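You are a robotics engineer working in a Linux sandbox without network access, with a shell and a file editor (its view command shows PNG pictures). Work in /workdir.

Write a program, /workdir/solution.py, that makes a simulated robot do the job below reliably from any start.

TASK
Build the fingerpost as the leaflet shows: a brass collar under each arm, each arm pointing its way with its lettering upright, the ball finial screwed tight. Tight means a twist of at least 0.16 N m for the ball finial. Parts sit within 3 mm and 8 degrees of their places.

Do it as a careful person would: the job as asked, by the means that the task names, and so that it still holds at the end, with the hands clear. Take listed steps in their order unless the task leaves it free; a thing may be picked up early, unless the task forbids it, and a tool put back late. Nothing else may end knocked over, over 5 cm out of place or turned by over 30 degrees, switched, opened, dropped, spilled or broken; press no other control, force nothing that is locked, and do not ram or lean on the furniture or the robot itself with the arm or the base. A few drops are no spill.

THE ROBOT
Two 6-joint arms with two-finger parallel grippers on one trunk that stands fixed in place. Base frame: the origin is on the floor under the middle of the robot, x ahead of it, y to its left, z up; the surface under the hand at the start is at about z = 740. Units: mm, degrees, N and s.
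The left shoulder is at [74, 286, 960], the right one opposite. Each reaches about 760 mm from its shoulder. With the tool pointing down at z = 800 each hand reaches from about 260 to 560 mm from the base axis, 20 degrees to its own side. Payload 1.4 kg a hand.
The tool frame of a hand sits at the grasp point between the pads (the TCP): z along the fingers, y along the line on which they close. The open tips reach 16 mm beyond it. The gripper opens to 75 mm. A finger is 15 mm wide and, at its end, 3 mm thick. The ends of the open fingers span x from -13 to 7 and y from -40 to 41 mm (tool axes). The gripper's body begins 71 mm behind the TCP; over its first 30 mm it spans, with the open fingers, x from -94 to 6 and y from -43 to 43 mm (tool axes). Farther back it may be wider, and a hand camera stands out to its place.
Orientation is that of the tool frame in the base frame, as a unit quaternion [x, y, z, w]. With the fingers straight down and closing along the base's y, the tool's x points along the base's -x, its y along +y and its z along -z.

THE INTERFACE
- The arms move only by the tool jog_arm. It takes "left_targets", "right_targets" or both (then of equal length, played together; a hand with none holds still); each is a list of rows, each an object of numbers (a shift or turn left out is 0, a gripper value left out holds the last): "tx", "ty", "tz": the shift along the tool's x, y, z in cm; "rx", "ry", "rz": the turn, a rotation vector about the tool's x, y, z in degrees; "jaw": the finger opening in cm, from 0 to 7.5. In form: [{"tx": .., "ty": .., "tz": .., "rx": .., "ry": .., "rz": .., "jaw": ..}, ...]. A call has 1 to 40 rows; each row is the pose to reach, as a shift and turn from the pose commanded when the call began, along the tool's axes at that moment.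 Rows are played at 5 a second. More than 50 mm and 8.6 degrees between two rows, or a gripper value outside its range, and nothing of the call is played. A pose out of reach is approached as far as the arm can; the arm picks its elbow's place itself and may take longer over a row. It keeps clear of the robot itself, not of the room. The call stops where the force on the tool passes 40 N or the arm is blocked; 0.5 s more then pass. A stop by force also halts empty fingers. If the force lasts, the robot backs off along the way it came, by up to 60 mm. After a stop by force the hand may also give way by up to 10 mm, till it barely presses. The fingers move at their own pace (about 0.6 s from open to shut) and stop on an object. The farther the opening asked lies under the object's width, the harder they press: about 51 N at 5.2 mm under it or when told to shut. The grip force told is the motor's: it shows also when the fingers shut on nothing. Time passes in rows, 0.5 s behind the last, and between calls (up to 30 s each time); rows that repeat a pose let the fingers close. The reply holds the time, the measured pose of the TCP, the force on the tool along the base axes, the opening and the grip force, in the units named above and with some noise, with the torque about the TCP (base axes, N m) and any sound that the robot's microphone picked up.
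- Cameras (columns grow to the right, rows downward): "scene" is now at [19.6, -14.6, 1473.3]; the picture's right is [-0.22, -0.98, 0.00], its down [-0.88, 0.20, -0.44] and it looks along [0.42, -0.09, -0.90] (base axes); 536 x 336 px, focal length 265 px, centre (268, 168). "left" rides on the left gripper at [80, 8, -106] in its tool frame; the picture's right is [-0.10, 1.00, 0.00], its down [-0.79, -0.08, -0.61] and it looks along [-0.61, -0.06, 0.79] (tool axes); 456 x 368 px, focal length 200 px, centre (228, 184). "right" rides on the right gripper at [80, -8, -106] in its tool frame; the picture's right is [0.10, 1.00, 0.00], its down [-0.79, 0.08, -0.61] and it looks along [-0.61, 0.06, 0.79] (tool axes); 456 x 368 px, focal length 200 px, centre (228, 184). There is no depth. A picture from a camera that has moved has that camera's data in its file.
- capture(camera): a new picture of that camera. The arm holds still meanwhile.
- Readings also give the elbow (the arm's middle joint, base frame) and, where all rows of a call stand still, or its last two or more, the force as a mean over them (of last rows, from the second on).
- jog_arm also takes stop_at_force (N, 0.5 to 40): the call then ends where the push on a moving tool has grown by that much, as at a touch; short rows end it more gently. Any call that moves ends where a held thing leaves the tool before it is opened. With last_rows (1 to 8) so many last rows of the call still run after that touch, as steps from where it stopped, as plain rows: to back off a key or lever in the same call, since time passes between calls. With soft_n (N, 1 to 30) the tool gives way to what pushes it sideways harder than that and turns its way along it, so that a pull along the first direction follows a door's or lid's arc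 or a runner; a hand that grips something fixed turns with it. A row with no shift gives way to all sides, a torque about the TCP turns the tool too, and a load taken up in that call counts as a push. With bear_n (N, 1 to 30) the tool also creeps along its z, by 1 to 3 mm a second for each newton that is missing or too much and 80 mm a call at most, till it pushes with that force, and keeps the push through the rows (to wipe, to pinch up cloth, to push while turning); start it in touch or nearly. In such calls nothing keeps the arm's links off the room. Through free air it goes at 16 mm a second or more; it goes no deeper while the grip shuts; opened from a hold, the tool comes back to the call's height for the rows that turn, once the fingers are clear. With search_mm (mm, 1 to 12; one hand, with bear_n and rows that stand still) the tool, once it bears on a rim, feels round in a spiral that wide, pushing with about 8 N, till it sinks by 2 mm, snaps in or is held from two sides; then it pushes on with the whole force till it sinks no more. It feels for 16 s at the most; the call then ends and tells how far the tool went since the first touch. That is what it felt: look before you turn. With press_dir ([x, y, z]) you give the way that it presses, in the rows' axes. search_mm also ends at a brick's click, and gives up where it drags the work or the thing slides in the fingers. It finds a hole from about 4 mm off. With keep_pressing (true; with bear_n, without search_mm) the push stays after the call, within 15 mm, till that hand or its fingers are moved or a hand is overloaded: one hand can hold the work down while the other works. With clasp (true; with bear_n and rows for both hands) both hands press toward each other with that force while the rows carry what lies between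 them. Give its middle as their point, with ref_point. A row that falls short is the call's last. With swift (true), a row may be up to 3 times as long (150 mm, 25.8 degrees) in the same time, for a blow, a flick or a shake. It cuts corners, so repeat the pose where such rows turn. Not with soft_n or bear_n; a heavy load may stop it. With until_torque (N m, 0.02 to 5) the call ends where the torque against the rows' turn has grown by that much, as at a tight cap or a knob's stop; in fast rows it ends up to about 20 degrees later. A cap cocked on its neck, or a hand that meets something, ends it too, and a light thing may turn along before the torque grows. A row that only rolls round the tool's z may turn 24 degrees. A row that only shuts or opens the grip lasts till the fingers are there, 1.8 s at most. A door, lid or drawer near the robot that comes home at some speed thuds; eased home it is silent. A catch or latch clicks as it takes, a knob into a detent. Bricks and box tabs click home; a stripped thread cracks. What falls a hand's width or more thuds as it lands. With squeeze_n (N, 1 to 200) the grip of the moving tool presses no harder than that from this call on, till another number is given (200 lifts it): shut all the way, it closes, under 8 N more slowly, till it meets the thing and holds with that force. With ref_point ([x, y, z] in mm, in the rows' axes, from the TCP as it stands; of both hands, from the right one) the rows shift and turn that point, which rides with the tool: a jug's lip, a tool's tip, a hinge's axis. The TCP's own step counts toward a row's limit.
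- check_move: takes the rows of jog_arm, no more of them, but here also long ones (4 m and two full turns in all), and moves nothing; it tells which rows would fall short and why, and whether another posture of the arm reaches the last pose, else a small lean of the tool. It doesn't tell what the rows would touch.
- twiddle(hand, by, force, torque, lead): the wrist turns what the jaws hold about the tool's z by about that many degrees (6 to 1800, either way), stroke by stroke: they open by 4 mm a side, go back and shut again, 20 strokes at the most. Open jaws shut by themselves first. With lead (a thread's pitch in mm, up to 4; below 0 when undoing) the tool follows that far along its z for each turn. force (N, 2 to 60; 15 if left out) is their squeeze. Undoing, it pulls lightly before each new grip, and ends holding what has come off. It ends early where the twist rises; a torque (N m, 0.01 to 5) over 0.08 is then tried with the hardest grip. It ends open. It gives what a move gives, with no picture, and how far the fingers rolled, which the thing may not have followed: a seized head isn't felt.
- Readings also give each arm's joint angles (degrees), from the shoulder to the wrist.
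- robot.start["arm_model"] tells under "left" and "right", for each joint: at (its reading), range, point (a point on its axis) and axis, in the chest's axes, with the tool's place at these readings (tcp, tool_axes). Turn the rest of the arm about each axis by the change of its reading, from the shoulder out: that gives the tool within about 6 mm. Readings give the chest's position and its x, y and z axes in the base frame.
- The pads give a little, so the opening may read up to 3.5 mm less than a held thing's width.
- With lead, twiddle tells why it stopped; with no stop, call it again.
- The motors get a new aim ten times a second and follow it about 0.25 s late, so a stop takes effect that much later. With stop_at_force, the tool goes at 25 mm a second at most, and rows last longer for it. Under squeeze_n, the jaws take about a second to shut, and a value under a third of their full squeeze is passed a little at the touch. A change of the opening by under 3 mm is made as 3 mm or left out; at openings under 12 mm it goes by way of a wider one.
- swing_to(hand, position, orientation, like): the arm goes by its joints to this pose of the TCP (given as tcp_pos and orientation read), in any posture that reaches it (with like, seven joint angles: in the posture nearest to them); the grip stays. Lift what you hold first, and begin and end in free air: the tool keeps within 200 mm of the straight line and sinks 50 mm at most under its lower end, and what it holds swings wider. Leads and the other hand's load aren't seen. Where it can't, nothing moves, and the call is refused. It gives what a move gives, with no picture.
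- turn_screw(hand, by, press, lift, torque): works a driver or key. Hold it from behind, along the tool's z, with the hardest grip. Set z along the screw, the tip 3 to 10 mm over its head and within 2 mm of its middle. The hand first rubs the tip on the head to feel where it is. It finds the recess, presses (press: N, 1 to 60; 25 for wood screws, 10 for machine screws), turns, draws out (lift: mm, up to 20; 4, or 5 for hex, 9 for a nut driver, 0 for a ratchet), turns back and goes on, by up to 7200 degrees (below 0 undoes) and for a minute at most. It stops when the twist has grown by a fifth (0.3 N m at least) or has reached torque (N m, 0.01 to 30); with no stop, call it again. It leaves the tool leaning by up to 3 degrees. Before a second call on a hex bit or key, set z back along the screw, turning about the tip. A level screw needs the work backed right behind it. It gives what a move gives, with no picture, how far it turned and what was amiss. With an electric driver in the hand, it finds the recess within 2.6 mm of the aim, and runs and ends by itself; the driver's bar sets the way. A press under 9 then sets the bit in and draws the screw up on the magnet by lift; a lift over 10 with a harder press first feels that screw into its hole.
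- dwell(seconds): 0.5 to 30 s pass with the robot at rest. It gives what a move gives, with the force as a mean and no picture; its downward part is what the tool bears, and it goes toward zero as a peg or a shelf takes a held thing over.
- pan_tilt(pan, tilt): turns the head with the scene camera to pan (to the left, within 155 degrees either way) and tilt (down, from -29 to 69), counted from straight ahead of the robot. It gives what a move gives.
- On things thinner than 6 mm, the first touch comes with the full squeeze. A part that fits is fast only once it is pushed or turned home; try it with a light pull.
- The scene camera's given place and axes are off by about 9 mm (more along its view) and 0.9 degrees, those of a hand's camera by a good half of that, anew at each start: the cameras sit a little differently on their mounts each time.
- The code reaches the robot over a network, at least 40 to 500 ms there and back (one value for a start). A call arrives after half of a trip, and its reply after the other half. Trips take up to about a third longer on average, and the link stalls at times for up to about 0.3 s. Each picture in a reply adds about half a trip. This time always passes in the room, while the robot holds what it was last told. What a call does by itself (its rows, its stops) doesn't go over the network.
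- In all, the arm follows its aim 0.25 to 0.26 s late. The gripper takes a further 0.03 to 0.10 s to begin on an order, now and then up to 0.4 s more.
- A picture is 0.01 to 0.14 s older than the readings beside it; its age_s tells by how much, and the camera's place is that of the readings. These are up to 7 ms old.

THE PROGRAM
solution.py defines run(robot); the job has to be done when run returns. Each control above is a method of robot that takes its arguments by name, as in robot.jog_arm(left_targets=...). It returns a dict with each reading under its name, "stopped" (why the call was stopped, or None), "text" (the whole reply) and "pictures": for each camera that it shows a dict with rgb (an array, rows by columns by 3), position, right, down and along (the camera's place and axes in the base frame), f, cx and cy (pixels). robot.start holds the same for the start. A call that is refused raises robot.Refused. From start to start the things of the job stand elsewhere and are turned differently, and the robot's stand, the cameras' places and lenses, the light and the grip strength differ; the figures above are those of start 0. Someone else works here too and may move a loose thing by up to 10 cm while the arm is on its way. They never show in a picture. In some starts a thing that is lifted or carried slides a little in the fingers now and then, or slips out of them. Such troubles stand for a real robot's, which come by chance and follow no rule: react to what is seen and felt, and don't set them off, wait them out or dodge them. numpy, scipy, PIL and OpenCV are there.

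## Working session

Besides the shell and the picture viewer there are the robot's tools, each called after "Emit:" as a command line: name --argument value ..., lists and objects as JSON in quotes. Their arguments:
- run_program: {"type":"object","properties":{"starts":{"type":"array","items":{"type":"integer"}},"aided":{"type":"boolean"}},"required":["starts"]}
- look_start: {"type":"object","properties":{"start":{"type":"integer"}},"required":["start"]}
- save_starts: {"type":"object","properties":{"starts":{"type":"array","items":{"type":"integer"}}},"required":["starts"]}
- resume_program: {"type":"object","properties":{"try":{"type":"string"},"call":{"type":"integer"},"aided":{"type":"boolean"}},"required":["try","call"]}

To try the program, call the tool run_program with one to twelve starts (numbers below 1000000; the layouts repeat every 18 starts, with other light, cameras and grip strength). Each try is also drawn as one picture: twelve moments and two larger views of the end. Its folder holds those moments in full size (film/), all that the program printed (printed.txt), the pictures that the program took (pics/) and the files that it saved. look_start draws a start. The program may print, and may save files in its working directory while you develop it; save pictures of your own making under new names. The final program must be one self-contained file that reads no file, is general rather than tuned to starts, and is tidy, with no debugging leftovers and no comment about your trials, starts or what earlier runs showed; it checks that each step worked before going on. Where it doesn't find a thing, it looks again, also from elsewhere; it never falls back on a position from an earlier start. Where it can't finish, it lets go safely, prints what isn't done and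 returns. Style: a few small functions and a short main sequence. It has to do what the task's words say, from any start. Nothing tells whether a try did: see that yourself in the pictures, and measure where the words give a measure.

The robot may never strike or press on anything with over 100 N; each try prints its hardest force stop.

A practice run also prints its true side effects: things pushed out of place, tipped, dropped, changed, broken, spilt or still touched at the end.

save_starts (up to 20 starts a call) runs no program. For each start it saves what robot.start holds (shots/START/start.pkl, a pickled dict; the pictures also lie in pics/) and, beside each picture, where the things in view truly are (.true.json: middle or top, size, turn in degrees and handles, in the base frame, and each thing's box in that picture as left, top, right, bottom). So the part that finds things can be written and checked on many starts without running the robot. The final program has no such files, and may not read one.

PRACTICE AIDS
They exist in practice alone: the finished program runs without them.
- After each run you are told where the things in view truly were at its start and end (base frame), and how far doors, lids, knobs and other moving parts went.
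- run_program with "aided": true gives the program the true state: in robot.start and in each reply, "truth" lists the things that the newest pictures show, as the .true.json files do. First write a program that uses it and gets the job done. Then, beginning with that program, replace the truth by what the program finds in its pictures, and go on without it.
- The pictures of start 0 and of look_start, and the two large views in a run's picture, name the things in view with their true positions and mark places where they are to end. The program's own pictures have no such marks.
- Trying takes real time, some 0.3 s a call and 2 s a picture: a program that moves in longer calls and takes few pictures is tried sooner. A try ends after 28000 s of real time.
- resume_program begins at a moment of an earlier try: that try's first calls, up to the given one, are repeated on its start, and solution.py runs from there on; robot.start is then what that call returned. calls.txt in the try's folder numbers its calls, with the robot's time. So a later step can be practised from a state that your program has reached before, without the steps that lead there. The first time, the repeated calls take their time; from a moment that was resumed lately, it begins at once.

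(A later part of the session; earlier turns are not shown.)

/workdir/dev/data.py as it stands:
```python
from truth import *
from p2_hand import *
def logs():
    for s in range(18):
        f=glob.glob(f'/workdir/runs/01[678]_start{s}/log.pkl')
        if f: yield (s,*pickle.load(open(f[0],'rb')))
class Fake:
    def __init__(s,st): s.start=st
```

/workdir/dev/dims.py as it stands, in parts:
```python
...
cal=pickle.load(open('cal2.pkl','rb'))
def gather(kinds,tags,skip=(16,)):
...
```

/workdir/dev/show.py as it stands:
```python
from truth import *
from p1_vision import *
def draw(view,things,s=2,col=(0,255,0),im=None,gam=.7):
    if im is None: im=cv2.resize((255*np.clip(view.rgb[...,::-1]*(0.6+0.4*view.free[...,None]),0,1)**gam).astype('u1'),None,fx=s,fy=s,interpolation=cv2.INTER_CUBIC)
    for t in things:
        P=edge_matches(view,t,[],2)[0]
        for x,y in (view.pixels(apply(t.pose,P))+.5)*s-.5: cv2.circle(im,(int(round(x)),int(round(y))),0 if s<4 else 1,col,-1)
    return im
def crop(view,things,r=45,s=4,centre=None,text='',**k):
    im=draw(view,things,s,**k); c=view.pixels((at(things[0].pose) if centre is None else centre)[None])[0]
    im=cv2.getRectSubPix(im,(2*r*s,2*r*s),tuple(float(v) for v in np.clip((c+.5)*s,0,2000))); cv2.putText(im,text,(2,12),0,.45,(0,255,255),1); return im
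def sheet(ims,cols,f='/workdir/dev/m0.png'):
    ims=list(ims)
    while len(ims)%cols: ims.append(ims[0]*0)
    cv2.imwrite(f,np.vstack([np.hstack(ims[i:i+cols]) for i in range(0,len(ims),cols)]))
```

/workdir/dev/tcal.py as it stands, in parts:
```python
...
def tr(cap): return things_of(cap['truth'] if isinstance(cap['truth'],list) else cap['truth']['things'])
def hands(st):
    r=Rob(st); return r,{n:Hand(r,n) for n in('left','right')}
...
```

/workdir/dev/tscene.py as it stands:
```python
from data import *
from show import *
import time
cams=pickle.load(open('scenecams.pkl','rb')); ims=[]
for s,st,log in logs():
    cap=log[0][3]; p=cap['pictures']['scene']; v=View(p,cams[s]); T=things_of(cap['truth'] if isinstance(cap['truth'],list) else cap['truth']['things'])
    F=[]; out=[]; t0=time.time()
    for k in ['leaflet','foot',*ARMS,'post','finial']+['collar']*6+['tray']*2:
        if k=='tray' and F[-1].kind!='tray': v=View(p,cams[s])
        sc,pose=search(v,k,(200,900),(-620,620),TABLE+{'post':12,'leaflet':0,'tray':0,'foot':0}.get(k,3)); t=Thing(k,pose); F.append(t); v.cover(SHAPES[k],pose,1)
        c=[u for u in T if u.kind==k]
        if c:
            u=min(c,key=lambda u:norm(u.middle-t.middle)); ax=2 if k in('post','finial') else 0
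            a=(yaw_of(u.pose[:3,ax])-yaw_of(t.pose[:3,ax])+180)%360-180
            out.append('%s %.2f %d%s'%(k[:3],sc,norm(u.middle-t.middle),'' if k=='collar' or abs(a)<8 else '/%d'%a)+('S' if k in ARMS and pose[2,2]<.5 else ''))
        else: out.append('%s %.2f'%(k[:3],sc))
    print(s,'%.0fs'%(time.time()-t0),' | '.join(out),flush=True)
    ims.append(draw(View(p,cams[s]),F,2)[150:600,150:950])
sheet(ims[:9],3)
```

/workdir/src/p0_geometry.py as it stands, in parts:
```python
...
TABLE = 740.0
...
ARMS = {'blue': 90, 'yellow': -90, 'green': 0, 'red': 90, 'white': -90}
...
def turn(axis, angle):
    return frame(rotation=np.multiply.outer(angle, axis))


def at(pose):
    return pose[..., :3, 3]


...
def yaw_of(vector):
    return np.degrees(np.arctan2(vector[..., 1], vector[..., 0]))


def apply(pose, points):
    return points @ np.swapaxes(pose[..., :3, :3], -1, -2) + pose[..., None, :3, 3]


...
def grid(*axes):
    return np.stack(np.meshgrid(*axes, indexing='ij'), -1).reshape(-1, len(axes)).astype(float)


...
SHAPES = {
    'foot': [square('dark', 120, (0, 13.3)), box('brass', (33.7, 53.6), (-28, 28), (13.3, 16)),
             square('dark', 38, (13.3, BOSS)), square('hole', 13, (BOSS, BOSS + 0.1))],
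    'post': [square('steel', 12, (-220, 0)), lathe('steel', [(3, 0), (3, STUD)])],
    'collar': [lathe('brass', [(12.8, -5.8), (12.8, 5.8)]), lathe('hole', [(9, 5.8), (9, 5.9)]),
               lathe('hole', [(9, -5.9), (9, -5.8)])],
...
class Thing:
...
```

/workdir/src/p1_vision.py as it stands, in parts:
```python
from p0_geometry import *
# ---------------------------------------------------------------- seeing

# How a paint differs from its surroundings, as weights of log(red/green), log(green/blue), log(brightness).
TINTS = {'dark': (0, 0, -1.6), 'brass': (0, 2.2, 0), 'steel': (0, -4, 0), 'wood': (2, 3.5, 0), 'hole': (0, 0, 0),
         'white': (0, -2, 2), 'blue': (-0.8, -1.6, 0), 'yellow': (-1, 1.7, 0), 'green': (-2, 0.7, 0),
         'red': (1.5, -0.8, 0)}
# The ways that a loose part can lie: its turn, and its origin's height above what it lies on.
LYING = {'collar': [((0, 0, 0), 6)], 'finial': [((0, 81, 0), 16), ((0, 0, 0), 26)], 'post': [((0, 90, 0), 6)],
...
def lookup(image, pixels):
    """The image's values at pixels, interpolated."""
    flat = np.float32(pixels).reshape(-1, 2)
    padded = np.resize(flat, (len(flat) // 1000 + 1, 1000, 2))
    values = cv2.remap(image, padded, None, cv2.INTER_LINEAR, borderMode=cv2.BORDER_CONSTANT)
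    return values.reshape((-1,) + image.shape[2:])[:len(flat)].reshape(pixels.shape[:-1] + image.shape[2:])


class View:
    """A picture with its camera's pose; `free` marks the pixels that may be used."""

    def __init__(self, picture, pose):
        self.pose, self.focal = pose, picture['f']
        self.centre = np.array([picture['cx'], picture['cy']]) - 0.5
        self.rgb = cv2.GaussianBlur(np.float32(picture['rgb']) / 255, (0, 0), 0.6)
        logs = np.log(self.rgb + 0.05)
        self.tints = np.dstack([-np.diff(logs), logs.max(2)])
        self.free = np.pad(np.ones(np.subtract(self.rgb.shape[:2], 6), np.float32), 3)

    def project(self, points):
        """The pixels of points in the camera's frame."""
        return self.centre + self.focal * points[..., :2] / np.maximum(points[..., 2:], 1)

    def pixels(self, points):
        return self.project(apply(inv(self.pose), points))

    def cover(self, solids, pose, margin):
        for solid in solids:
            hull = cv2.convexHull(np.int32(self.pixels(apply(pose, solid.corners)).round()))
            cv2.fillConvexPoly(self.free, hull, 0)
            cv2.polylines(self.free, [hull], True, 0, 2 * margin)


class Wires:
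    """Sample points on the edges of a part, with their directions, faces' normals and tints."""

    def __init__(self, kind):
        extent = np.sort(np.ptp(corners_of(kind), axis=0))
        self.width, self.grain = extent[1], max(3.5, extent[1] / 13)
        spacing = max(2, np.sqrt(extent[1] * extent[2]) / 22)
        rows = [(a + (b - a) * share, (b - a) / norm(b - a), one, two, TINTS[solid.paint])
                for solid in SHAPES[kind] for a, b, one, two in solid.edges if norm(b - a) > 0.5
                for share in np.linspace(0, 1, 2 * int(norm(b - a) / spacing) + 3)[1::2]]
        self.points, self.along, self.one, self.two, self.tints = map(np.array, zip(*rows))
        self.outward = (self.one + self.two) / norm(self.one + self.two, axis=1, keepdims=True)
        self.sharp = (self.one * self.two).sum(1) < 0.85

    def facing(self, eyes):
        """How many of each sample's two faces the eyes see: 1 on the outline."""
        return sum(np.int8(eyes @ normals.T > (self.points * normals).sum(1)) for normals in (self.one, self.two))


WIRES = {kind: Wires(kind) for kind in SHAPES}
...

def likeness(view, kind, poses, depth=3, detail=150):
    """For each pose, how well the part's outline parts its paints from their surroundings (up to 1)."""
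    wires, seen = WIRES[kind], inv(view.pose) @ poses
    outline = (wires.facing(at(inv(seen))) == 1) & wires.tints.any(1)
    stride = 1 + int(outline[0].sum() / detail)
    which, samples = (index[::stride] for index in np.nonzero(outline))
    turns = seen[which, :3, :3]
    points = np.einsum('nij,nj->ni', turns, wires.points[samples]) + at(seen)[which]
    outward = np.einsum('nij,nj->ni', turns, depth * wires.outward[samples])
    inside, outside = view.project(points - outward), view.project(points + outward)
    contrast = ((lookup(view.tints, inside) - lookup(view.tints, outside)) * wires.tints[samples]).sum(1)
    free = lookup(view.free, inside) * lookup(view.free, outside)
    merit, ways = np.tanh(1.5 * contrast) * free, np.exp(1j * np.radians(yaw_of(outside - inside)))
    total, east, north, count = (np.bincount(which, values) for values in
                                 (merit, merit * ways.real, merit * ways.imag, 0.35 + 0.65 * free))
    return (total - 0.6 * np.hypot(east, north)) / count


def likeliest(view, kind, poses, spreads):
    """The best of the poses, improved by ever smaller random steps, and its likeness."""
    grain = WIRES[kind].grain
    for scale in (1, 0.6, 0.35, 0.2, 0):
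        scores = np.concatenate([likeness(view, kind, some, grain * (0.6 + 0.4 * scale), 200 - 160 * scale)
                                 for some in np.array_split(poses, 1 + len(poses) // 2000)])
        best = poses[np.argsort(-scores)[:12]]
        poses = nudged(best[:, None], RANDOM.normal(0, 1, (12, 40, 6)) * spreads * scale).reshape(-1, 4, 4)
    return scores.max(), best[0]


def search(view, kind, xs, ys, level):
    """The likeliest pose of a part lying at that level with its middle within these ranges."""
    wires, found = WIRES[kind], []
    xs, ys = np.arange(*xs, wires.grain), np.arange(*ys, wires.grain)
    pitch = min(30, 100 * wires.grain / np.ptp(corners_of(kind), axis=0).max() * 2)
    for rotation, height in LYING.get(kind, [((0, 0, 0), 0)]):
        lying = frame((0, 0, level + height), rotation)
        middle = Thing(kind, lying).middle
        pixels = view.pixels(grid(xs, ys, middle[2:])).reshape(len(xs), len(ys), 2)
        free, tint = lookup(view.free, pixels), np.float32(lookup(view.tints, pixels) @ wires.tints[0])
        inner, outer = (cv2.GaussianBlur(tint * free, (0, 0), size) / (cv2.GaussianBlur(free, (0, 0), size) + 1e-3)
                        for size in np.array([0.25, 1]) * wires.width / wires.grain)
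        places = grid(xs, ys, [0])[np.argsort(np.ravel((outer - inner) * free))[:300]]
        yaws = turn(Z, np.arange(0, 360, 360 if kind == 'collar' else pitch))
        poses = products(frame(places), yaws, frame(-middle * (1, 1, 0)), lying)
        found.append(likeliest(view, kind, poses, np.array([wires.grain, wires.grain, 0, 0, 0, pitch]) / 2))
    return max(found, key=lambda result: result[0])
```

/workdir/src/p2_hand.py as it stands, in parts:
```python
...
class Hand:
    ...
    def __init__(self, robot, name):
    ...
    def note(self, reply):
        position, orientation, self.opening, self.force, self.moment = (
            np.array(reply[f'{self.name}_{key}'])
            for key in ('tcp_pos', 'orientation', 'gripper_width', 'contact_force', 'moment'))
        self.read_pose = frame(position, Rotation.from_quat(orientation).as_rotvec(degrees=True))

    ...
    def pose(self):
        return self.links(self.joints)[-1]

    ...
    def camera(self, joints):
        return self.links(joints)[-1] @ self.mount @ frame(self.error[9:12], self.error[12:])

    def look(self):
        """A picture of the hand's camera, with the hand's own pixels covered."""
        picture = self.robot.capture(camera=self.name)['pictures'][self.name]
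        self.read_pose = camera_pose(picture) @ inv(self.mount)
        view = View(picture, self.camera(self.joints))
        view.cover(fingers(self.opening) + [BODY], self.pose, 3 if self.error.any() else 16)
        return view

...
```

Emit:
run_program --starts '[16]' --aided true

```text
start 16: the program ran to its end; ended at 39 s after 35 calls; force stops 0; side effects: none; picture: runs/020_start16/film.png
truly, at the start (base frame, mm): iron signpost foot middle [462.0, -4.0, 762.0], turned -12.0 degrees; square post middle [452.0, -193.0, 758.0], turned 93.0 degrees; brass collar middle [334.0, -37.0, 746.0], turned 78.0 degrees; blue sign arm middle [490.0, 409.0, 757.0], turned -101.0 degrees; brass collar middle [369.0, -328.0, 750.0], turned 93.0 degrees; yellow sign arm middle [319.0, 443.0, 757.0], turned -101.0 degrees; brass collar middle [456.0, -263.0, 750.0], turned 93.0 degrees; green sign arm middle [562.0, 380.0, 757.0], turned 75.0 degrees; brass collar middle [459.0, -323.0, 750.0], turned 93.0 degrees; red sign arm middle [376.0, 432.0, 757.0], turned -101.0 degrees; brass collar middle [537.0, -105.0, 746.0], turned 95.0 degrees; white sign arm middle [433.0, 420.0, 757.0], turned -101.0 degrees; ball finial middle [594.0, -341.0, 759.0], turned 44.0 degrees; collar tray middle [456.0, -258.0, 746.0], turned -87.0 degrees; sign arm tray middle [433.0, 419.0, 746.0], turned -101.0 degrees
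truly, at the end (base frame, mm): iron signpost foot middle [462.0, -4.0, 762.0], turned -12.0 degrees; square post middle [452.0, -193.0, 758.0], turned 93.0 degrees; brass collar middle [334.0, -37.0, 746.0], turned 78.0 degrees; blue sign arm middle [490.0, 409.0, 757.0], turned -101.0 degrees; yellow sign arm middle [319.0, 443.0, 757.0], turned -101.0 degrees; green sign arm middle [562.0, 380.0, 757.0], turned 75.0 degrees; red sign arm middle [376.0, 432.0, 757.0], turned -101.0 degrees; brass collar middle [537.0, -105.0, 746.0], turned 95.0 degrees; white sign arm middle [433.0, 420.0, 757.0], turned -101.0 degrees; ball finial middle [594.0, -341.0, 759.0], turned 44.0 degrees; collar tray middle [456.0, -258.0, 746.0], turned -87.0 degrees; sign arm tray middle [433.0, 419.0, 746.0], turned -101.0 degrees; fingerpost leaflet middle [768.0, 212.0, 873.0], turned -81.0 degrees
0 0 [36.1 49.2 38.3 76.9  0.5  0.3] [-0.2 24.9  4.8  3.9 -2.4 -2.7] 0.89
0 1 [36.2 49.2 38.4 76.9  0.5  0.3] [-0.6 25.3  5.   3.9 -2.4 -2.7] 0.89
0 2 [36.2 49.2 38.4 76.9  0.5  0.3] [-0.6 25.3  5.   3.9 -2.4 -2.7] 0.89
1 0 [ 39.1  63.   26.   87.6  -6.9 -46.7] [-3.9 17.5  3.5  3.9 -2.4 -2.8] 0.88
1 1 [ 39.1  63.   25.9  87.7  -6.9 -46.7] [-4.1 17.4  3.4  3.8 -2.4 -2.9] 0.88
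1 2 [ 39.1  63.   25.9  87.7  -6.9 -46.7] [-4.1 17.4  3.4  3.9 -2.4 -2.9] 0.88
2 0 [ 28.5  44.3  53.9  71.6 -31.2 -64.5] [ 0.9 12.1  6.7  3.3 -2.3 -3.3] 0.82
2 1 [ 28.5  44.3  53.9  71.6 -31.2 -64.5] [ 0.9 12.   6.6  3.2 -2.3 -3.4] 0.82
2 2 [ 28.5  44.3  53.9  71.6 -31.2 -64.5] [ 0.9 11.8  6.7  3.2 -2.3 -3.3] 0.82
3 0 [35.5 26.  92.8 21.1 -1.1 -0.7] [-5.1 22.1 12.7  4.7 -2.2 -1.5] 0.8
3 1 [35.5 26.  92.9 21.1 -1.1 -0.7] [-5.2 22.  12.6  4.6 -2.2 -1.5] 0.8
3 2 [35.5 26.  92.8 21.1 -1.1 -0.7] [-5.1 22.  12.6  4.7 -2.2 -1.5] 0.8
4 0 [ 28.6  41.9  56.2  69.1 -31.  -63.6] [ 0.3 12.4  6.   3.3 -2.2 -3.3] 0.8
4 1 [ 28.6  41.9  56.2  69.1 -30.9 -63.6] [ 0.3 12.5  5.9  3.4 -2.2 -3.3] 0.82
4 2 [ 28.6  41.9  56.2  69.1 -30.9 -63.5] [ 0.3 12.6  5.9  3.4 -2.2 -3.3] 0.83
5 0 [44.5 41.3 58.1 66.4 31.2 63.4] [ 1.4 29.9  4.8  4.8 -2.4 -2.5] 0.92
5 1 [44.5 41.3 58.1 66.5 31.2 63.4] [ 1.3 30.   4.7  4.8 -2.4 -2.5] 0.92
5 2 [44.5 41.3 58.1 66.5 31.2 63.4] [ 1.3 30.   4.6  4.8 -2.4 -2.5] 0.92
6 0 [34.9 58.  29.7 83.6  8.7 48.9] [ 5.7 25.7  6.2  4.  -3.1 -3. ] 0.95
6 1 [34.8 58.3 27.9 84.1  8.4 49. ] [ 4.8 25.4  4.5  3.9 -2.7 -3. ] 0.95
6 2 [34.8 58.3 27.9 84.1  8.4 49. ] [ 4.6 25.4  4.2  3.8 -2.7 -3. ] 0.95
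7 0 [36.1 51.3 35.8 79.   0.4  0.2] [-1.1 25.8  5.1  3.9 -2.5 -2.6] 0.87
7 1 [36.1 51.3 35.9 79.   0.4  0.2] [-1.  25.7  5.4  3.9 -2.5 -2.6] 0.89
7 2 [36.1 51.3 35.9 79.   0.4  0.2] [-1.  25.7  5.5  3.8 -2.5 -2.6] 0.88
```

```bash
cd /workdir/dev; export OMP_NUM_THREADS=1; cat > t.py <<'E'
from dims import *
np.set_printoptions(precision=2)
C={}; N=[]
for s,st,log in logs():
    r,H=hands(st); neu={}
    for c in('left','right','scene'):
        v=View(st['pictures'][c],np.eye(4)); neu[c]=np.median(v.tints.reshape(-1,3),0)
    tab={}
    for c,tag,rd,cap in log:
        if not tag: continue
        h=H[c]; h.error=cal[s,c][0]; h.note(rd); r.cap=cap; v=h.look(); T=tr(cap)
        if tag[0]=='cal':
            f=cal[s,c][1]; px=v.pixels(apply(f@turn(Z,np.arange(0,360,5)),np.array([[100,0,0.]]))[:,0]); ok=lookup(v.free,px)>.99; tab.setdefault(c,[]).append(np.median(lookup(v.tints,px[ok]),0)); continue
        if s==16 and c=='right': continue
        for t in T:
            k=t.kind
            if k!=tag[1].kind and k!='tray' or norm(at(t.pose)-at(tag[1].pose))>(5 if k!='tray' else 200): continue
            pts={'collar':apply(turn(Z,np.arange(0,360,15)),np.array([[10,0,0.]]))[:,0],'finial':grid([-7,0,7],[-7,0,7],[-7,0,7]),'post':grid([0],[0],np.arange(-200,-10,5)),'tray':grid(np.arange(-140,141,20),[-100,-50,50,100],[4])}.get(k,grid(np.arange(25,110,3),[0],[10,0]))
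            px=v.pixels(apply(t.pose,pts)); ok=lookup(v.free,px)>.99
            if ok.sum()>8: C.setdefault(k,[]).append(lookup(v.tints,px[ok])-neu[c])
    N.append([(np.median(tab[c],0)-neu[c])[:2] for c in('left','right')])
print('table minus start median',np.array(N).reshape(-1,2).T)
for k,l in C.items():
    a=np.vstack(l); med=np.array([np.median(c,0) for c in l])
    print('%-7s'%k,*[n+str(np.percentile(a[:,i],[5,25,50,75,95])) for i,n in enumerate(('rg','gb'))],'med 3/97%',np.percentile(med[:,:2],[3,97],axis=0).tolist().__repr__()[:0],*np.percentile(med[:,:2],[3,97],axis=0))
E
python t.py
```

```text
table minus start median [[-0.   -0.   -0.01 -0.01 -0.01 -0.   -0.03 -0.02 -0.   -0.    0.   -0.   -0.02 -0.01 -0.   -0.   -0.   -0.   -0.01  0.01 -0.01 -0.01 -0.   -0.   -0.   -0.   -0.   -0.   -0.03 -0.   -0.   -0.   -0.02 -0.  ]
 [ 0.01  0.   -0.   -0.   -0.   -0.   -0.01 -0.01  0.   -0.    0.    0.   -0.   -0.    0.   -0.    0.   -0.   -0.01 -0.01 -0.01 -0.01  0.   -0.    0.   -0.    0.   -0.    0.    0.    0.01 -0.    0.   -0.  ]]
post    rg[-0.04 -0.03 -0.03 -0.02  0.01] gb[-0.06 -0.05 -0.04 -0.03 -0.01] med 3/97%  [-0.04 -0.05] [-0.01 -0.02]
tray    rg[-0.02  0.08  0.1   0.11  0.17] gb[-0.03  0.16  0.19  0.22  0.27] med 3/97%  [0.07 0.14] [0.12 0.22]
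collar  rg[0.1  0.17 0.21 0.28 0.36] gb[0.18 0.52 0.64 0.85 1.06] med 3/97%  [0.12 0.23] [0.34 1.  ]
finial  rg[0.1  0.21 0.23 0.26 0.33] gb[0.26 0.68 0.75 0.79 0.92] med 3/97%  [0.21 0.69] [0.29 0.82]
blue    rg[-0.62 -0.5  -0.45 -0.38 -0.08] gb[-0.56 -0.53 -0.51 -0.46 -0.21] med 3/97%  [-0.57 -0.55] [-0.26 -0.39]
yellow  rg[0.17 0.18 0.19 0.21 0.24] gb[0.78 0.87 0.94 1.1  1.34] med 3/97%  [0.17 0.75] [0.22 1.23]
green   rg[-0.58 -0.47 -0.36 -0.14 -0.01] gb[0.03 0.12 0.23 0.29 0.35] med 3/97%  [-0.57  0.05] [-0.04  0.32]
red     rg[0.72 0.83 0.89 1.03 1.17] gb[0.01 0.03 0.05 0.1  0.2 ] med 3/97%  [0.74 0.01] [1.08 0.12]
white   rg[-0.02 -0.01 -0.    0.01  0.07] gb[0.   0.01 0.02 0.03 0.1 ] med 3/97%  [-0.02  0.01] [0.07 0.1 ]
```

```bash
cd /workdir/src; export OMP_NUM_THREADS=1
python - <<'E'
s=open('p1_vision.py').read()
a=s.index('# How a paint differs'); b=s.index('# The ways that a loose')
s=s[:a]+'''# Coloured paints as log(red/green), log(green/blue); grey ones as weights of greyness and brightness.
HUES = {'brass': (0.22, 0.68), 'wood': (0.1, 0.21), 'blue': (-0.4, -0.48), 'yellow': (0.19, 0.9),
        'green': (-0.4, 0.26), 'red': (0.88, 0.08)}
GREYS = {'dark': (0, -1.6), 'white': (4.5, 1.2), 'steel': (4.5, 0.5)}
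'''+s[b:]
s=s.replace('''class View:''','''def tints(rgb):
    logs = np.log(rgb + 0.05)
    return np.dstack([-np.diff(logs), logs.max(2)])


class View:''')
s=s.replace('''    def __init__(self, picture, pose):''','''    def __init__(self, picture, pose, first_picture):''')
s=s.replace('''        logs = np.log(self.rgb + 0.05)
        self.tints = np.dstack([-np.diff(logs), logs.max(2)])
''','''        self.tints = tints(self.rgb) - np.median(tints(np.float32(first_picture['rgb']) / 255), axis=(0, 1))
''')
s=s.replace('''    def project(self, points):''','''    @functools.cache
    def shade(self, paint):
        """A map that is higher where the picture looks more like the paint."""
        if paint in GREYS:
            greyness = -np.minimum(norm(self.tints[..., :2], axis=2), 0.22)
            return GREYS[paint][0] * greyness + GREYS[paint][1] * self.tints[..., 2]
        hue = (self.tints[..., 0] + 1j * self.tints[..., 1]) / complex(*HUES[paint])
        return np.float32(1.5 * np.clip(hue.real - 1.5 * abs(hue.imag), 0, 1.2))

    def project(self, points):''')
s=s.replace("one, two, TINTS[solid.paint])","one, two, solid.paint)").replace('self.two, self.tints =','self.two, self.paints =').replace('normals and tints','normals and paints')
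s=s.replace("& wires.tints.any(1)","& (wires.paints != 'hole')")
s=s.replace('''    contrast = ((lookup(view.tints, inside) - lookup(view.tints, outside)) * wires.tints[samples]).sum(1)
''','''    contrast = sum((lookup(view.shade(paint), inside) - lookup(view.shade(paint), outside))
                   * (wires.paints == paint)[samples] for paint in set(wires.paints) - {'hole'})
''')
s=s.replace("np.float32(lookup(view.tints, pixels) @ wires.tints[0])","lookup(view.shade(wires.paints[0]), pixels)")
s=s.replace("from p0_geometry import *","from p0_geometry import *\nimport functools")
open('p1_vision.py','w').write(s)
s=open('p2_hand.py').read()
s=s.replace("View(picture, self.camera(self.joints))","View(picture, self.camera(self.joints), self.robot.start['pictures'][self.name])")
open('p2_hand.py','w').write(s)
E
cd ../dev; sed -i "s/View(p,cams\[s\])/View(p,cams[s],st['pictures']['scene'])/g; s/or abs(a)<8/or k in('finial','post','tray') or abs(a)<8/" tscene.py; python tscene.py
```

```text
0 8s lea 0.43 | foo 0.80 0 | blu 0.42 3 | yel 0.65 2 | gre 0.50 5 | red 0.49 3 | whi 0.38 5 | pos 0.46 2 | fin 0.57 1 | col 0.70 2 | col 0.68 3 | col 0.62 3 | col 0.45 4 | col 0.47 2 | col 0.24 174 | tra 0.41 5 | tra 0.39 9
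1 8s lea 0.45 | foo 0.75 2 | blu 0.41 4 | yel 0.62 4 | gre 0.37 4S | red 0.58 4 | whi 0.49 3 | pos 0.53 4 | fin 0.58 5 | col 0.54 3 | col 0.51 3 | col 0.47 4 | col 0.45 3 | col 0.44 4 | col 0.17 173 | tra 0.41 2 | tra 0.42 5
2 7s lea 0.53 | foo 0.74 1 | blu 0.37 4 | yel 0.58 2 | gre 0.39 3 | red 0.50 4 | whi 0.39 7 | pos 0.49 3 | fin 0.58 2 | col 0.55 3 | col 0.45 3 | col 0.45 2 | col 0.32 5 | col 0.32 6 | col 0.19 172 | tra 0.40 4 | tra 0.40 6
3 9s lea 0.37 | foo 0.69 3 | blu 0.34 3 | yel 0.51 4 | gre 0.41 5 | red 0.52 3 | whi 0.50 2 | pos 0.42 2 | fin 0.46 3 | col 0.43 4 | col 0.38 3 | col 0.38 2 | col 0.32 7 | col 0.25 7 | col 0.18 440 | tra 0.42 2 | tra 0.40 7
4 10s lea 0.42 | foo 0.73 1 | blu 0.42 3 | yel 0.64 3 | gre 0.57 3 | red 0.55 4 | whi 0.35 3 | pos 0.51 4 | fin 0.63 2 | col 0.64 1 | col 0.61 1 | col 0.59 1 | col 0.47 3 | col 0.42 3 | col 0.23 177 | tra 0.43 6 | tra 0.41 8
5 9s lea 0.47 | foo 0.73 2 | blu 0.34 3 | yel 0.60 4 | gre 0.57 4 | red 0.48 6 | whi 0.35 6 | pos 0.49 1 | fin 0.54 7 | col 0.49 2 | col 0.49 3 | col 0.48 2 | col 0.48 3 | col 0.31 6 | col 0.21 175 | tra 0.41 7 | tra 0.40 2
6 9s lea 0.39 | foo 0.70 1 | blu 0.28 2 | yel 0.51 4 | gre 0.45 3 | red 0.42 4 | whi 0.36 10 | pos 0.40 5 | fin 0.32 10 | col 0.33 1 | col 0.28 2 | col 0.28 1 | col 0.26 2 | col 0.21 157 | col 0.17 187 | tra 0.41 8 | tra 0.40 6
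7 9s lea 0.50 | foo 0.80 2 | blu 0.39 2 | yel 0.65 3 | gre 0.49 6 | red 0.49 4 | whi 0.30 8 | pos 0.52 6 | fin 0.60 2 | col 0.66 2 | col 0.65 1 | col 0.60 1 | col 0.47 6 | col 0.43 4 | col 0.20 179 | tra 0.41 5 | tra 0.39 7
9 10s lea 0.43 | foo 0.79 0 | blu 0.36 2 | yel 0.59 4 | gre 0.56 3 | red 0.43 5 | whi 0.34 11/-10 | pos 0.45 4 | fin 0.48 6 | col 0.55 1 | col 0.52 1 | col 0.51 1 | col 0.43 4 | col 0.39 4 | col 0.21 200 | tra 0.41 5 | tra 0.41 9
10 9s lea 0.50 | foo 0.72 1 | blu 0.37 2 | yel 0.61 2 | gre 0.51 4 | red 0.54 3 | whi 0.35 3 | pos 0.53 5 | fin 0.55 6 | col 0.62 1 | col 0.59 1 | col 0.57 1 | col 0.52 1 | col 0.48 4 | col 0.22 179 | tra 0.40 6 | tra 0.41 5
11 10s lea 0.44 | foo 0.78 1 | blu 0.35 2 | yel 0.55 4 | gre 0.51 3 | red 0.46 4 | whi 0.33 7 | pos 0.51 4 | fin 0.53 4 | col 0.42 5 | col 0.42 3 | col 0.39 2 | col 0.38 3 | col 0.32 5 | col 0.20 176 | tra 0.41 2 | tra 0.41 5
12 9s lea 0.47 | foo 0.79 1 | blu 0.38 3 | yel 0.61 3 | gre 0.40 2 | red 0.51 5 | whi 0.40 2 | pos 0.53 4 | fin 0.51 6 | col 0.56 4 | col 0.53 3 | col 0.47 4 | col 0.41 5 | col 0.32 5 | col 0.22 236 | tra 0.42 4 | tra 0.43 7
13 9s lea 0.48 | foo 0.80 2 | blu 0.41 3 | yel 0.64 4 | gre 0.55 3 | red 0.54 5 | whi 0.33 575/-85 | pos 0.28 513 | fin 0.59 1 | col 0.63 2 | col 0.62 3 | col 0.60 3 | col 0.56 2 | col 0.51 5 | col 0.20 177 | tra 0.44 6 | tra 0.42 8
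14 8s lea 0.44 | foo 0.77 2 | blu 0.41 4 | yel 0.62 4 | gre 0.53 4 | red 0.47 5 | whi 0.30 1077/-103S | pos 0.46 2 | fin 0.56 1 | col 0.54 2 | col 0.54 1 | col 0.49 2 | col 0.45 1 | col 0.38 5 | col 0.20 459 | tra 0.42 3 | tra 0.42 6
15 8s lea 0.44 | foo 0.70 1 | blu 0.33 3 | yel 0.56 2 | gre 0.39 3S | red 0.46 5 | whi 0.37 7 | pos 0.47 1 | fin 0.46 4 | col 0.42 1 | col 0.40 1 | col 0.40 1 | col 0.39 1 | col 0.34 5 | col 0.15 169 | tra 0.42 1 | tra 0.41 4
16 9s lea 0.45 | foo 0.73 1 | blu 0.43 4 | yel 0.69 4 | gre 0.41 4 | red 0.55 5 | whi 0.38 3 | pos 0.57 3 | fin 0.59 3 | col 0.66 1 | col 0.63 2 | col 0.54 2 | col 0.46 5 | col 0.46 3 | col 0.23 161 | tra 0.42 6 | tra 0.42 10
17 9s lea 0.46 | foo 0.75 0 | blu 0.35 2 | yel 0.55 2 | gre 0.38 3 | red 0.43 4 | whi 0.34 6 | pos 0.48 5 | fin 0.53 4 | col 0.47 4 | col 0.42 4 | col 0.42 4 | col 0.38 6 | col 0.33 7 | col 0.22 188 | tra 0.41 4 | tra 0.40 5
```

```bash
cd /workdir/src; export OMP_NUM_THREADS=1
python - <<'E'
s=open('p1_vision.py').read()
a=s.index('def likeness('); b=s.index('def likeliest(')
s=s[:a]+'''def likeness(view, kind, poses, depth=3, detail=150):
    """For each pose, how well the part's outline parts its paints from their surroundings (up to 1)."""
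    wires, seen, scores = WIRES[kind], inv(view.pose) @ poses, []
    outline = wires.facing(at(inv(seen))) == 1
    stride = 1 + int(outline[0].sum() / detail)
    for paint in set(wires.paints) - {'hole'}:
        which, samples = (index[::stride] for index in np.nonzero(outline & (wires.paints == paint)))
        turns = seen[which, :3, :3]
        points = np.einsum('nij,nj->ni', turns, wires.points[samples]) + at(seen)[which]
        outward = np.einsum('nij,nj->ni', turns, depth * wires.outward[samples])
        inside, outside = view.project(points - outward), view.project(points + outward)
        free = lookup(view.free, inside) * lookup(view.free, outside)
        merit = np.tanh(1.5 * (lookup(view.shade(paint), inside) - lookup(view.shade(paint), outside))) * free
        ways = np.radians(yaw_of(outside - inside))
        total, east, north, count = (np.bincount(which, values, len(poses)) for values in
                                     (merit, merit * np.cos(ways), merit * np.sin(ways), 0.35 + 0.65 * free))
        scores.append((total - 0.6 * np.hypot(east, north)) / np.maximum(count, 1))
    return 0.7 * np.mean(scores, 0) + 0.3 * np.min(scores, 0)


'''+s[b:]
open('p1_vision.py','w').write(s)
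E
cd ../dev; python tscene.py
```

```text
0 8s lea 0.43 | foo 0.82 0 | blu 0.39 3 | yel 0.63 2 | gre 0.50 4 | red 0.48 4 | whi 0.37 5 | pos 0.46 2 | fin 0.57 1 | col 0.70 2 | col 0.68 2 | col 0.62 2 | col 0.45 4 | col 0.47 2 | col 0.24 174 | tra 0.41 5 | tra 0.39 9
1 8s lea 0.45 | foo 0.75 1 | blu 0.40 4 | yel 0.56 4 | gre 0.35 4 | red 0.57 4 | whi 0.45 2 | pos 0.53 4 | fin 0.58 6 | col 0.54 3 | col 0.51 3 | col 0.47 4 | col 0.45 3 | col 0.44 4 | col 0.17 173 | tra 0.41 2 | tra 0.42 5
2 9s lea 0.53 | foo 0.76 1 | blu 0.35 4 | yel 0.56 3 | gre 0.39 4 | red 0.48 4 | whi 0.38 5 | pos 0.49 3 | fin 0.58 1 | col 0.54 3 | col 0.45 3 | col 0.44 2 | col 0.32 5 | col 0.32 6 | col 0.19 172 | tra 0.40 4 | tra 0.40 6
3 8s lea 0.37 | foo 0.69 4 | blu 0.32 3 | yel 0.47 4 | gre 0.41 5 | red 0.49 2 | whi 0.44 2 | pos 0.42 2 | fin 0.46 3 | col 0.43 4 | col 0.38 3 | col 0.37 2 | col 0.32 7 | col 0.25 8 | col 0.18 440 | tra 0.42 2 | tra 0.40 7
4 8s lea 0.42 | foo 0.76 1 | blu 0.40 3 | yel 0.60 3 | gre 0.54 3 | red 0.53 4 | whi 0.33 9/-9 | pos 0.51 4 | fin 0.63 2 | col 0.64 1 | col 0.61 1 | col 0.59 1 | col 0.47 3 | col 0.43 3 | col 0.23 177 | tra 0.43 6 | tra 0.41 8
5 8s lea 0.47 | foo 0.75 2 | blu 0.31 4 | yel 0.55 3 | gre 0.55 4 | red 0.47 5 | whi 0.35 5 | pos 0.49 1 | fin 0.54 7 | col 0.49 2 | col 0.49 3 | col 0.48 3 | col 0.48 3 | col 0.31 6 | col 0.22 175 | tra 0.41 7 | tra 0.40 2
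6 7s lea 0.39 | foo 0.71 1 | blu 0.28 2 | yel 0.49 4 | gre 0.44 3 | red 0.40 5 | whi 0.35 9 | pos 0.40 5 | fin 0.31 10 | col 0.33 1 | col 0.28 2 | col 0.28 1 | col 0.26 2 | col 0.21 157 | col 0.17 188 | tra 0.41 8 | tra 0.40 6
7 8s lea 0.50 | foo 0.82 2 | blu 0.37 3 | yel 0.60 3 | gre 0.49 5 | red 0.47 4 | whi 0.31 7 | pos 0.52 6 | fin 0.60 2 | col 0.66 2 | col 0.65 1 | col 0.60 1 | col 0.47 6 | col 0.42 4 | col 0.20 179 | tra 0.41 5 | tra 0.39 7
9 7s lea 0.43 | foo 0.81 0 | blu 0.34 2 | yel 0.55 4 | gre 0.53 4 | red 0.41 5 | whi 0.34 11/-10 | pos 0.45 4 | fin 0.48 6 | col 0.55 1 | col 0.52 1 | col 0.51 1 | col 0.43 4 | col 0.39 4 | col 0.21 200 | tra 0.41 5 | tra 0.41 9
10 8s lea 0.50 | foo 0.74 1 | blu 0.35 3 | yel 0.57 2 | gre 0.49 5 | red 0.52 4 | whi 0.32 6 | pos 0.53 5 | fin 0.55 5 | col 0.62 1 | col 0.59 1 | col 0.57 1 | col 0.52 1 | col 0.48 4 | col 0.22 179 | tra 0.40 6 | tra 0.41 5
11 8s lea 0.44 | foo 0.81 1 | blu 0.33 2 | yel 0.50 3 | gre 0.48 3 | red 0.43 4 | whi 0.33 7 | pos 0.51 4 | fin 0.53 5 | col 0.42 5 | col 0.42 3 | col 0.39 2 | col 0.38 3 | col 0.32 6 | col 0.20 176 | tra 0.41 2 | tra 0.41 5
12 8s lea 0.47 | foo 0.80 1 | blu 0.36 3 | yel 0.56 2 | gre 0.37 3 | red 0.49 4 | whi 0.37 2 | pos 0.53 4 | fin 0.51 6 | col 0.56 4 | col 0.53 3 | col 0.47 4 | col 0.41 5 | col 0.32 5 | col 0.22 236 | tra 0.42 4 | tra 0.43 7
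13 7s lea 0.48 | foo 0.81 2 | blu 0.39 3 | yel 0.60 3 | gre 0.54 4 | red 0.52 5 | whi 0.38 2 | pos 0.58 4 | fin 0.59 1 | col 0.63 2 | col 0.62 3 | col 0.60 3 | col 0.56 2 | col 0.52 5 | col 0.20 177 | tra 0.44 6 | tra 0.42 8
14 5s lea 0.44 | foo 0.78 1 | blu 0.39 4 | yel 0.57 4 | gre 0.50 4 | red 0.45 5 | whi 0.29 7 | pos 0.46 2 | fin 0.56 1 | col 0.54 2 | col 0.54 1 | col 0.49 2 | col 0.45 1 | col 0.38 5 | col 0.20 460 | tra 0.42 3 | tra 0.42 6
15 7s lea 0.44 | foo 0.70 1 | blu 0.30 3 | yel 0.50 3 | gre 0.38 3S | red 0.45 5 | whi 0.37 7 | pos 0.47 1 | fin 0.46 4 | col 0.42 1 | col 0.40 1 | col 0.40 1 | col 0.39 1 | col 0.34 5 | col 0.15 169 | tra 0.42 1 | tra 0.41 4
16 9s lea 0.45 | foo 0.75 1 | blu 0.39 4 | yel 0.64 4 | gre 0.41 4 | red 0.55 5 | whi 0.39 4 | pos 0.57 3 | fin 0.59 3 | col 0.66 1 | col 0.63 2 | col 0.54 2 | col 0.46 5 | col 0.45 3 | col 0.23 162 | tra 0.42 6 | tra 0.42 10
17 8s lea 0.46 | foo 0.77 1 | blu 0.33 3 | yel 0.53 1 | gre 0.37 3 | red 0.42 4 | whi 0.34 6 | pos 0.48 5 | fin 0.53 4 | col 0.47 4 | col 0.42 4 | col 0.42 4 | col 0.38 6 | col 0.33 7 | col 0.22 188 | tra 0.41 4 | tra 0.40 5
```

```bash
cd /workdir/dev; export OMP_NUM_THREADS=1; cat > t.py <<'E'
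from dims import *
d=gather(['post','collar','finial',*ARMS],['look']); R={}; ims=[]
for i,(s,v,u,tag,T) in enumerate(d):
    k=u.kind
    if k=='collar' and i%2: continue
    c=u.middle; lev=TABLE+(12 if k=='post' else 4 if any(t.kind=='tray' and (abs(apply(inv(t.pose),c[None])[0,:2])<(160,115)).all() for t in T) else 0)
    sc,p=search(v,k,(c[0]-110,c[0]+110),(c[1]-110,c[1]+110),lev); t=Thing(k,p)
    u=min([x for x in T if x.kind==k],key=lambda x:norm(x.middle-t.middle))
    sh=fit([v],t,[2,2,1,1.5,1.5,3],reaches=(3,2,2)); e=t.middle-u.middle
    for x in T:
        if x.kind==k: v.cover(SHAPES[k],x.pose if x is not u else t.pose,2 if x is u else 6)
    fs,fp=search(v,k,(c[0]-110,c[0]+110),(c[1]-110,c[1]+110),lev); ft=Thing(k,fp); fsh=fit([v],ft,[2,2,1,1.5,1.5,3],reaches=(3,2,2))
    a=(yaw_of(u.pose[:3,2 if k=='post' else 0])-yaw_of(t.pose[:3,2 if k=='post' else 0])+180)%360-180
    R.setdefault(k,[]).append((sc,sh,*e,a if k in ARMS or k=='post' else 0,fs,fsh))
    if sh<.55 or sc<.35 or norm(e)>7: print(s,k,'%.2f %.2f'%(sc,sh),e,round(a)); v.free[:]=1; ims.append(crop(v,[t],r=72,s=3,centre=t.middle,text=f'{s} {k}'))
np.set_printoptions(precision=2)
for k,l in R.items(): l=np.array(l); print(k,len(l),'\n min',l.min(0),'\n med',np.median(l,0),'\n max',l.max(0))
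sheet(ims[:16],4)
E
time python t.py
```

```text
0 post 0.47 0.95 [-8.7 -0.   1.5] -180
0 white 0.43 0.54 [ 6.3  4.  -0.5] -4
1 post 0.67 0.98 [-15.7  -2.8  -0.4] -180
1 collar 0.89 0.96 [-8.4 -1.8 -0.1] -50
1 collar 0.90 0.94 [-7.6 -2.8 -0.3] 89
2 post 0.67 0.98 [-13.7  -1.3  -0.6] -180
2 white 0.35 0.56 [ 6.   5.1 -0.6] -3
3 post 0.58 0.97 [-11.9   0.3   1.1] 180
4 post 0.49 0.97 [-12.5  -2.7  -0.1] 180
5 post 0.68 0.98 [-13.4  -2.2  -0.4] -180
5 white 0.37 0.47 [ 0.7  2.8 -0.2] -2
6 post 0.64 0.98 [-18.2  -4.7   0.4] 180
6 collar 0.90 0.93 [-9.  -5.3  0.2] 71
6 collar 0.90 0.94 [-10.4  -7.8   0.1] 100
6 finial 0.70 0.92 [-8.4 -9.  -0.5] 180
6 white 0.46 0.53 [-0.2  1.7 -0.3] -3
7 post 0.65 0.98 [-13.3  -2.4  -0.1] 180
7 white 0.38 0.50 [ 1.4  1.9 -0.4] -5
9 post 0.63 0.98 [-13.7  -3.6  -0.5] -180
9 white 0.37 0.54 [ 5.3  3.  -0.7] -5
10 post 0.52 0.97 [-13.7  -4.1  -0.2] 180
10 finial 0.79 0.94 [ 0.2 -7.3  0. ] 179
11 post 0.67 0.94 [-11.5  -1.3  -0.6] 180
12 post 0.71 0.82 [-13.4  -2.1  -1.8] 180
12 collar 0.88 0.90 [-8.  -2.7  0.1] 118
12 collar 0.88 0.94 [-6.7 -4.4 -0.2] 83
13 post 0.71 0.98 [-8.2 -1.1 -0.6] 179
14 post 0.68 0.98 [-14.4  -5.   -1.2] 179
14 collar 0.89 0.95 [-8.  -4.8 -0.2] 92
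14 collar 0.90 0.94 [-7.  -6.1 -0.3] 107
14 finial 0.80 0.94 [-4.3 -6.8 -0.8] 178
15 post 0.67 0.93 [-13.6  -1.8  -0.5] 180
15 collar 0.87 0.95 [-7.5 -2.1 -0.2] 60
15 collar 0.87 0.94 [-7.2 -3.  -0.2] 79
15 green 0.43 0.43 [41.8  7.  -1. ] 12
17 post 0.63 0.96 [-8.9 -1.8  0.7] 180
17 white 0.35 0.83 [-3.5  4.4 -1.4] 0
post 16 
 min [   0.47    0.82  -18.15   -4.95   -1.85 -179.94    0.11    0.36] 
 med [  0.66   0.97 -13.44  -2.13  -0.39 179.79   0.15   0.44] 
 max [  0.71   0.98  -8.22   0.31   1.51 179.99   0.21   0.64]
collar 34 
 min [  0.86   0.87 -10.41  -7.78  -0.5    0.     0.08   0.15] 
 med [ 0.89  0.94 -5.16 -1.84 -0.09  0.    0.1   0.29] 
 max [0.94 0.96 1.44 0.63 0.36 0.   0.33 0.82]
finial 16 
 min [ 0.7   0.83 -8.41 -9.01 -0.89  0.    0.01  0.01] 
 med [ 0.79  0.93 -1.73 -3.76 -0.15  0.    0.13  0.32] 
 max [ 0.81  0.96  4.6  -1.15  0.49  0.    0.41  0.44]
blue 16 
 min [ 0.4   0.73 -3.8   1.1  -2.6  -0.41  0.11  0.26] 
 med [ 0.45  0.95 -0.83  2.98 -1.1  -0.08  0.25  0.43] 
 max [0.54 0.97 3.81 5.71 0.65 0.44 0.3  0.93]
yellow 16 
 min [ 0.6   0.85 -5.43 -0.19 -1.63 -0.68  0.21  0.32] 
 med [ 0.7   0.95 -2.45  3.58 -0.86 -0.1   0.26  0.44] 
 max [0.76 0.96 2.96 6.72 0.24 0.73 0.28 0.55]
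green 15 
 min [ 0.43  0.43 -2.49 -2.22 -2.58 -0.63  0.04  0.03] 
 med [ 0.72  0.92  2.15  1.84 -0.22  0.01  0.1   0.21] 
 max [ 0.83  0.96 41.75  7.02  1.11 12.02  0.21  0.36]
red 16 
 min [ 0.55  0.79 -4.2  -1.04 -1.72 -0.63  0.22  0.4 ] 
 med [ 0.58  0.95 -1.98  3.61 -1.03 -0.13  0.29  0.54] 
 max [0.65 0.98 3.19 6.4  0.08 0.49 0.31 0.66]
white 16 
 min [ 0.35  0.47 -3.47 -1.01 -1.44 -4.98  0.16  0.19] 
 med [ 0.42  0.67  0.4   2.91 -0.4  -1.58  0.25  0.34] 
 max [ 0.58  0.92  6.29  5.13 -0.04  0.25  0.42  0.9 ]
real	3m18.258s
user	3m15.871s
sys	0m2.165s
```

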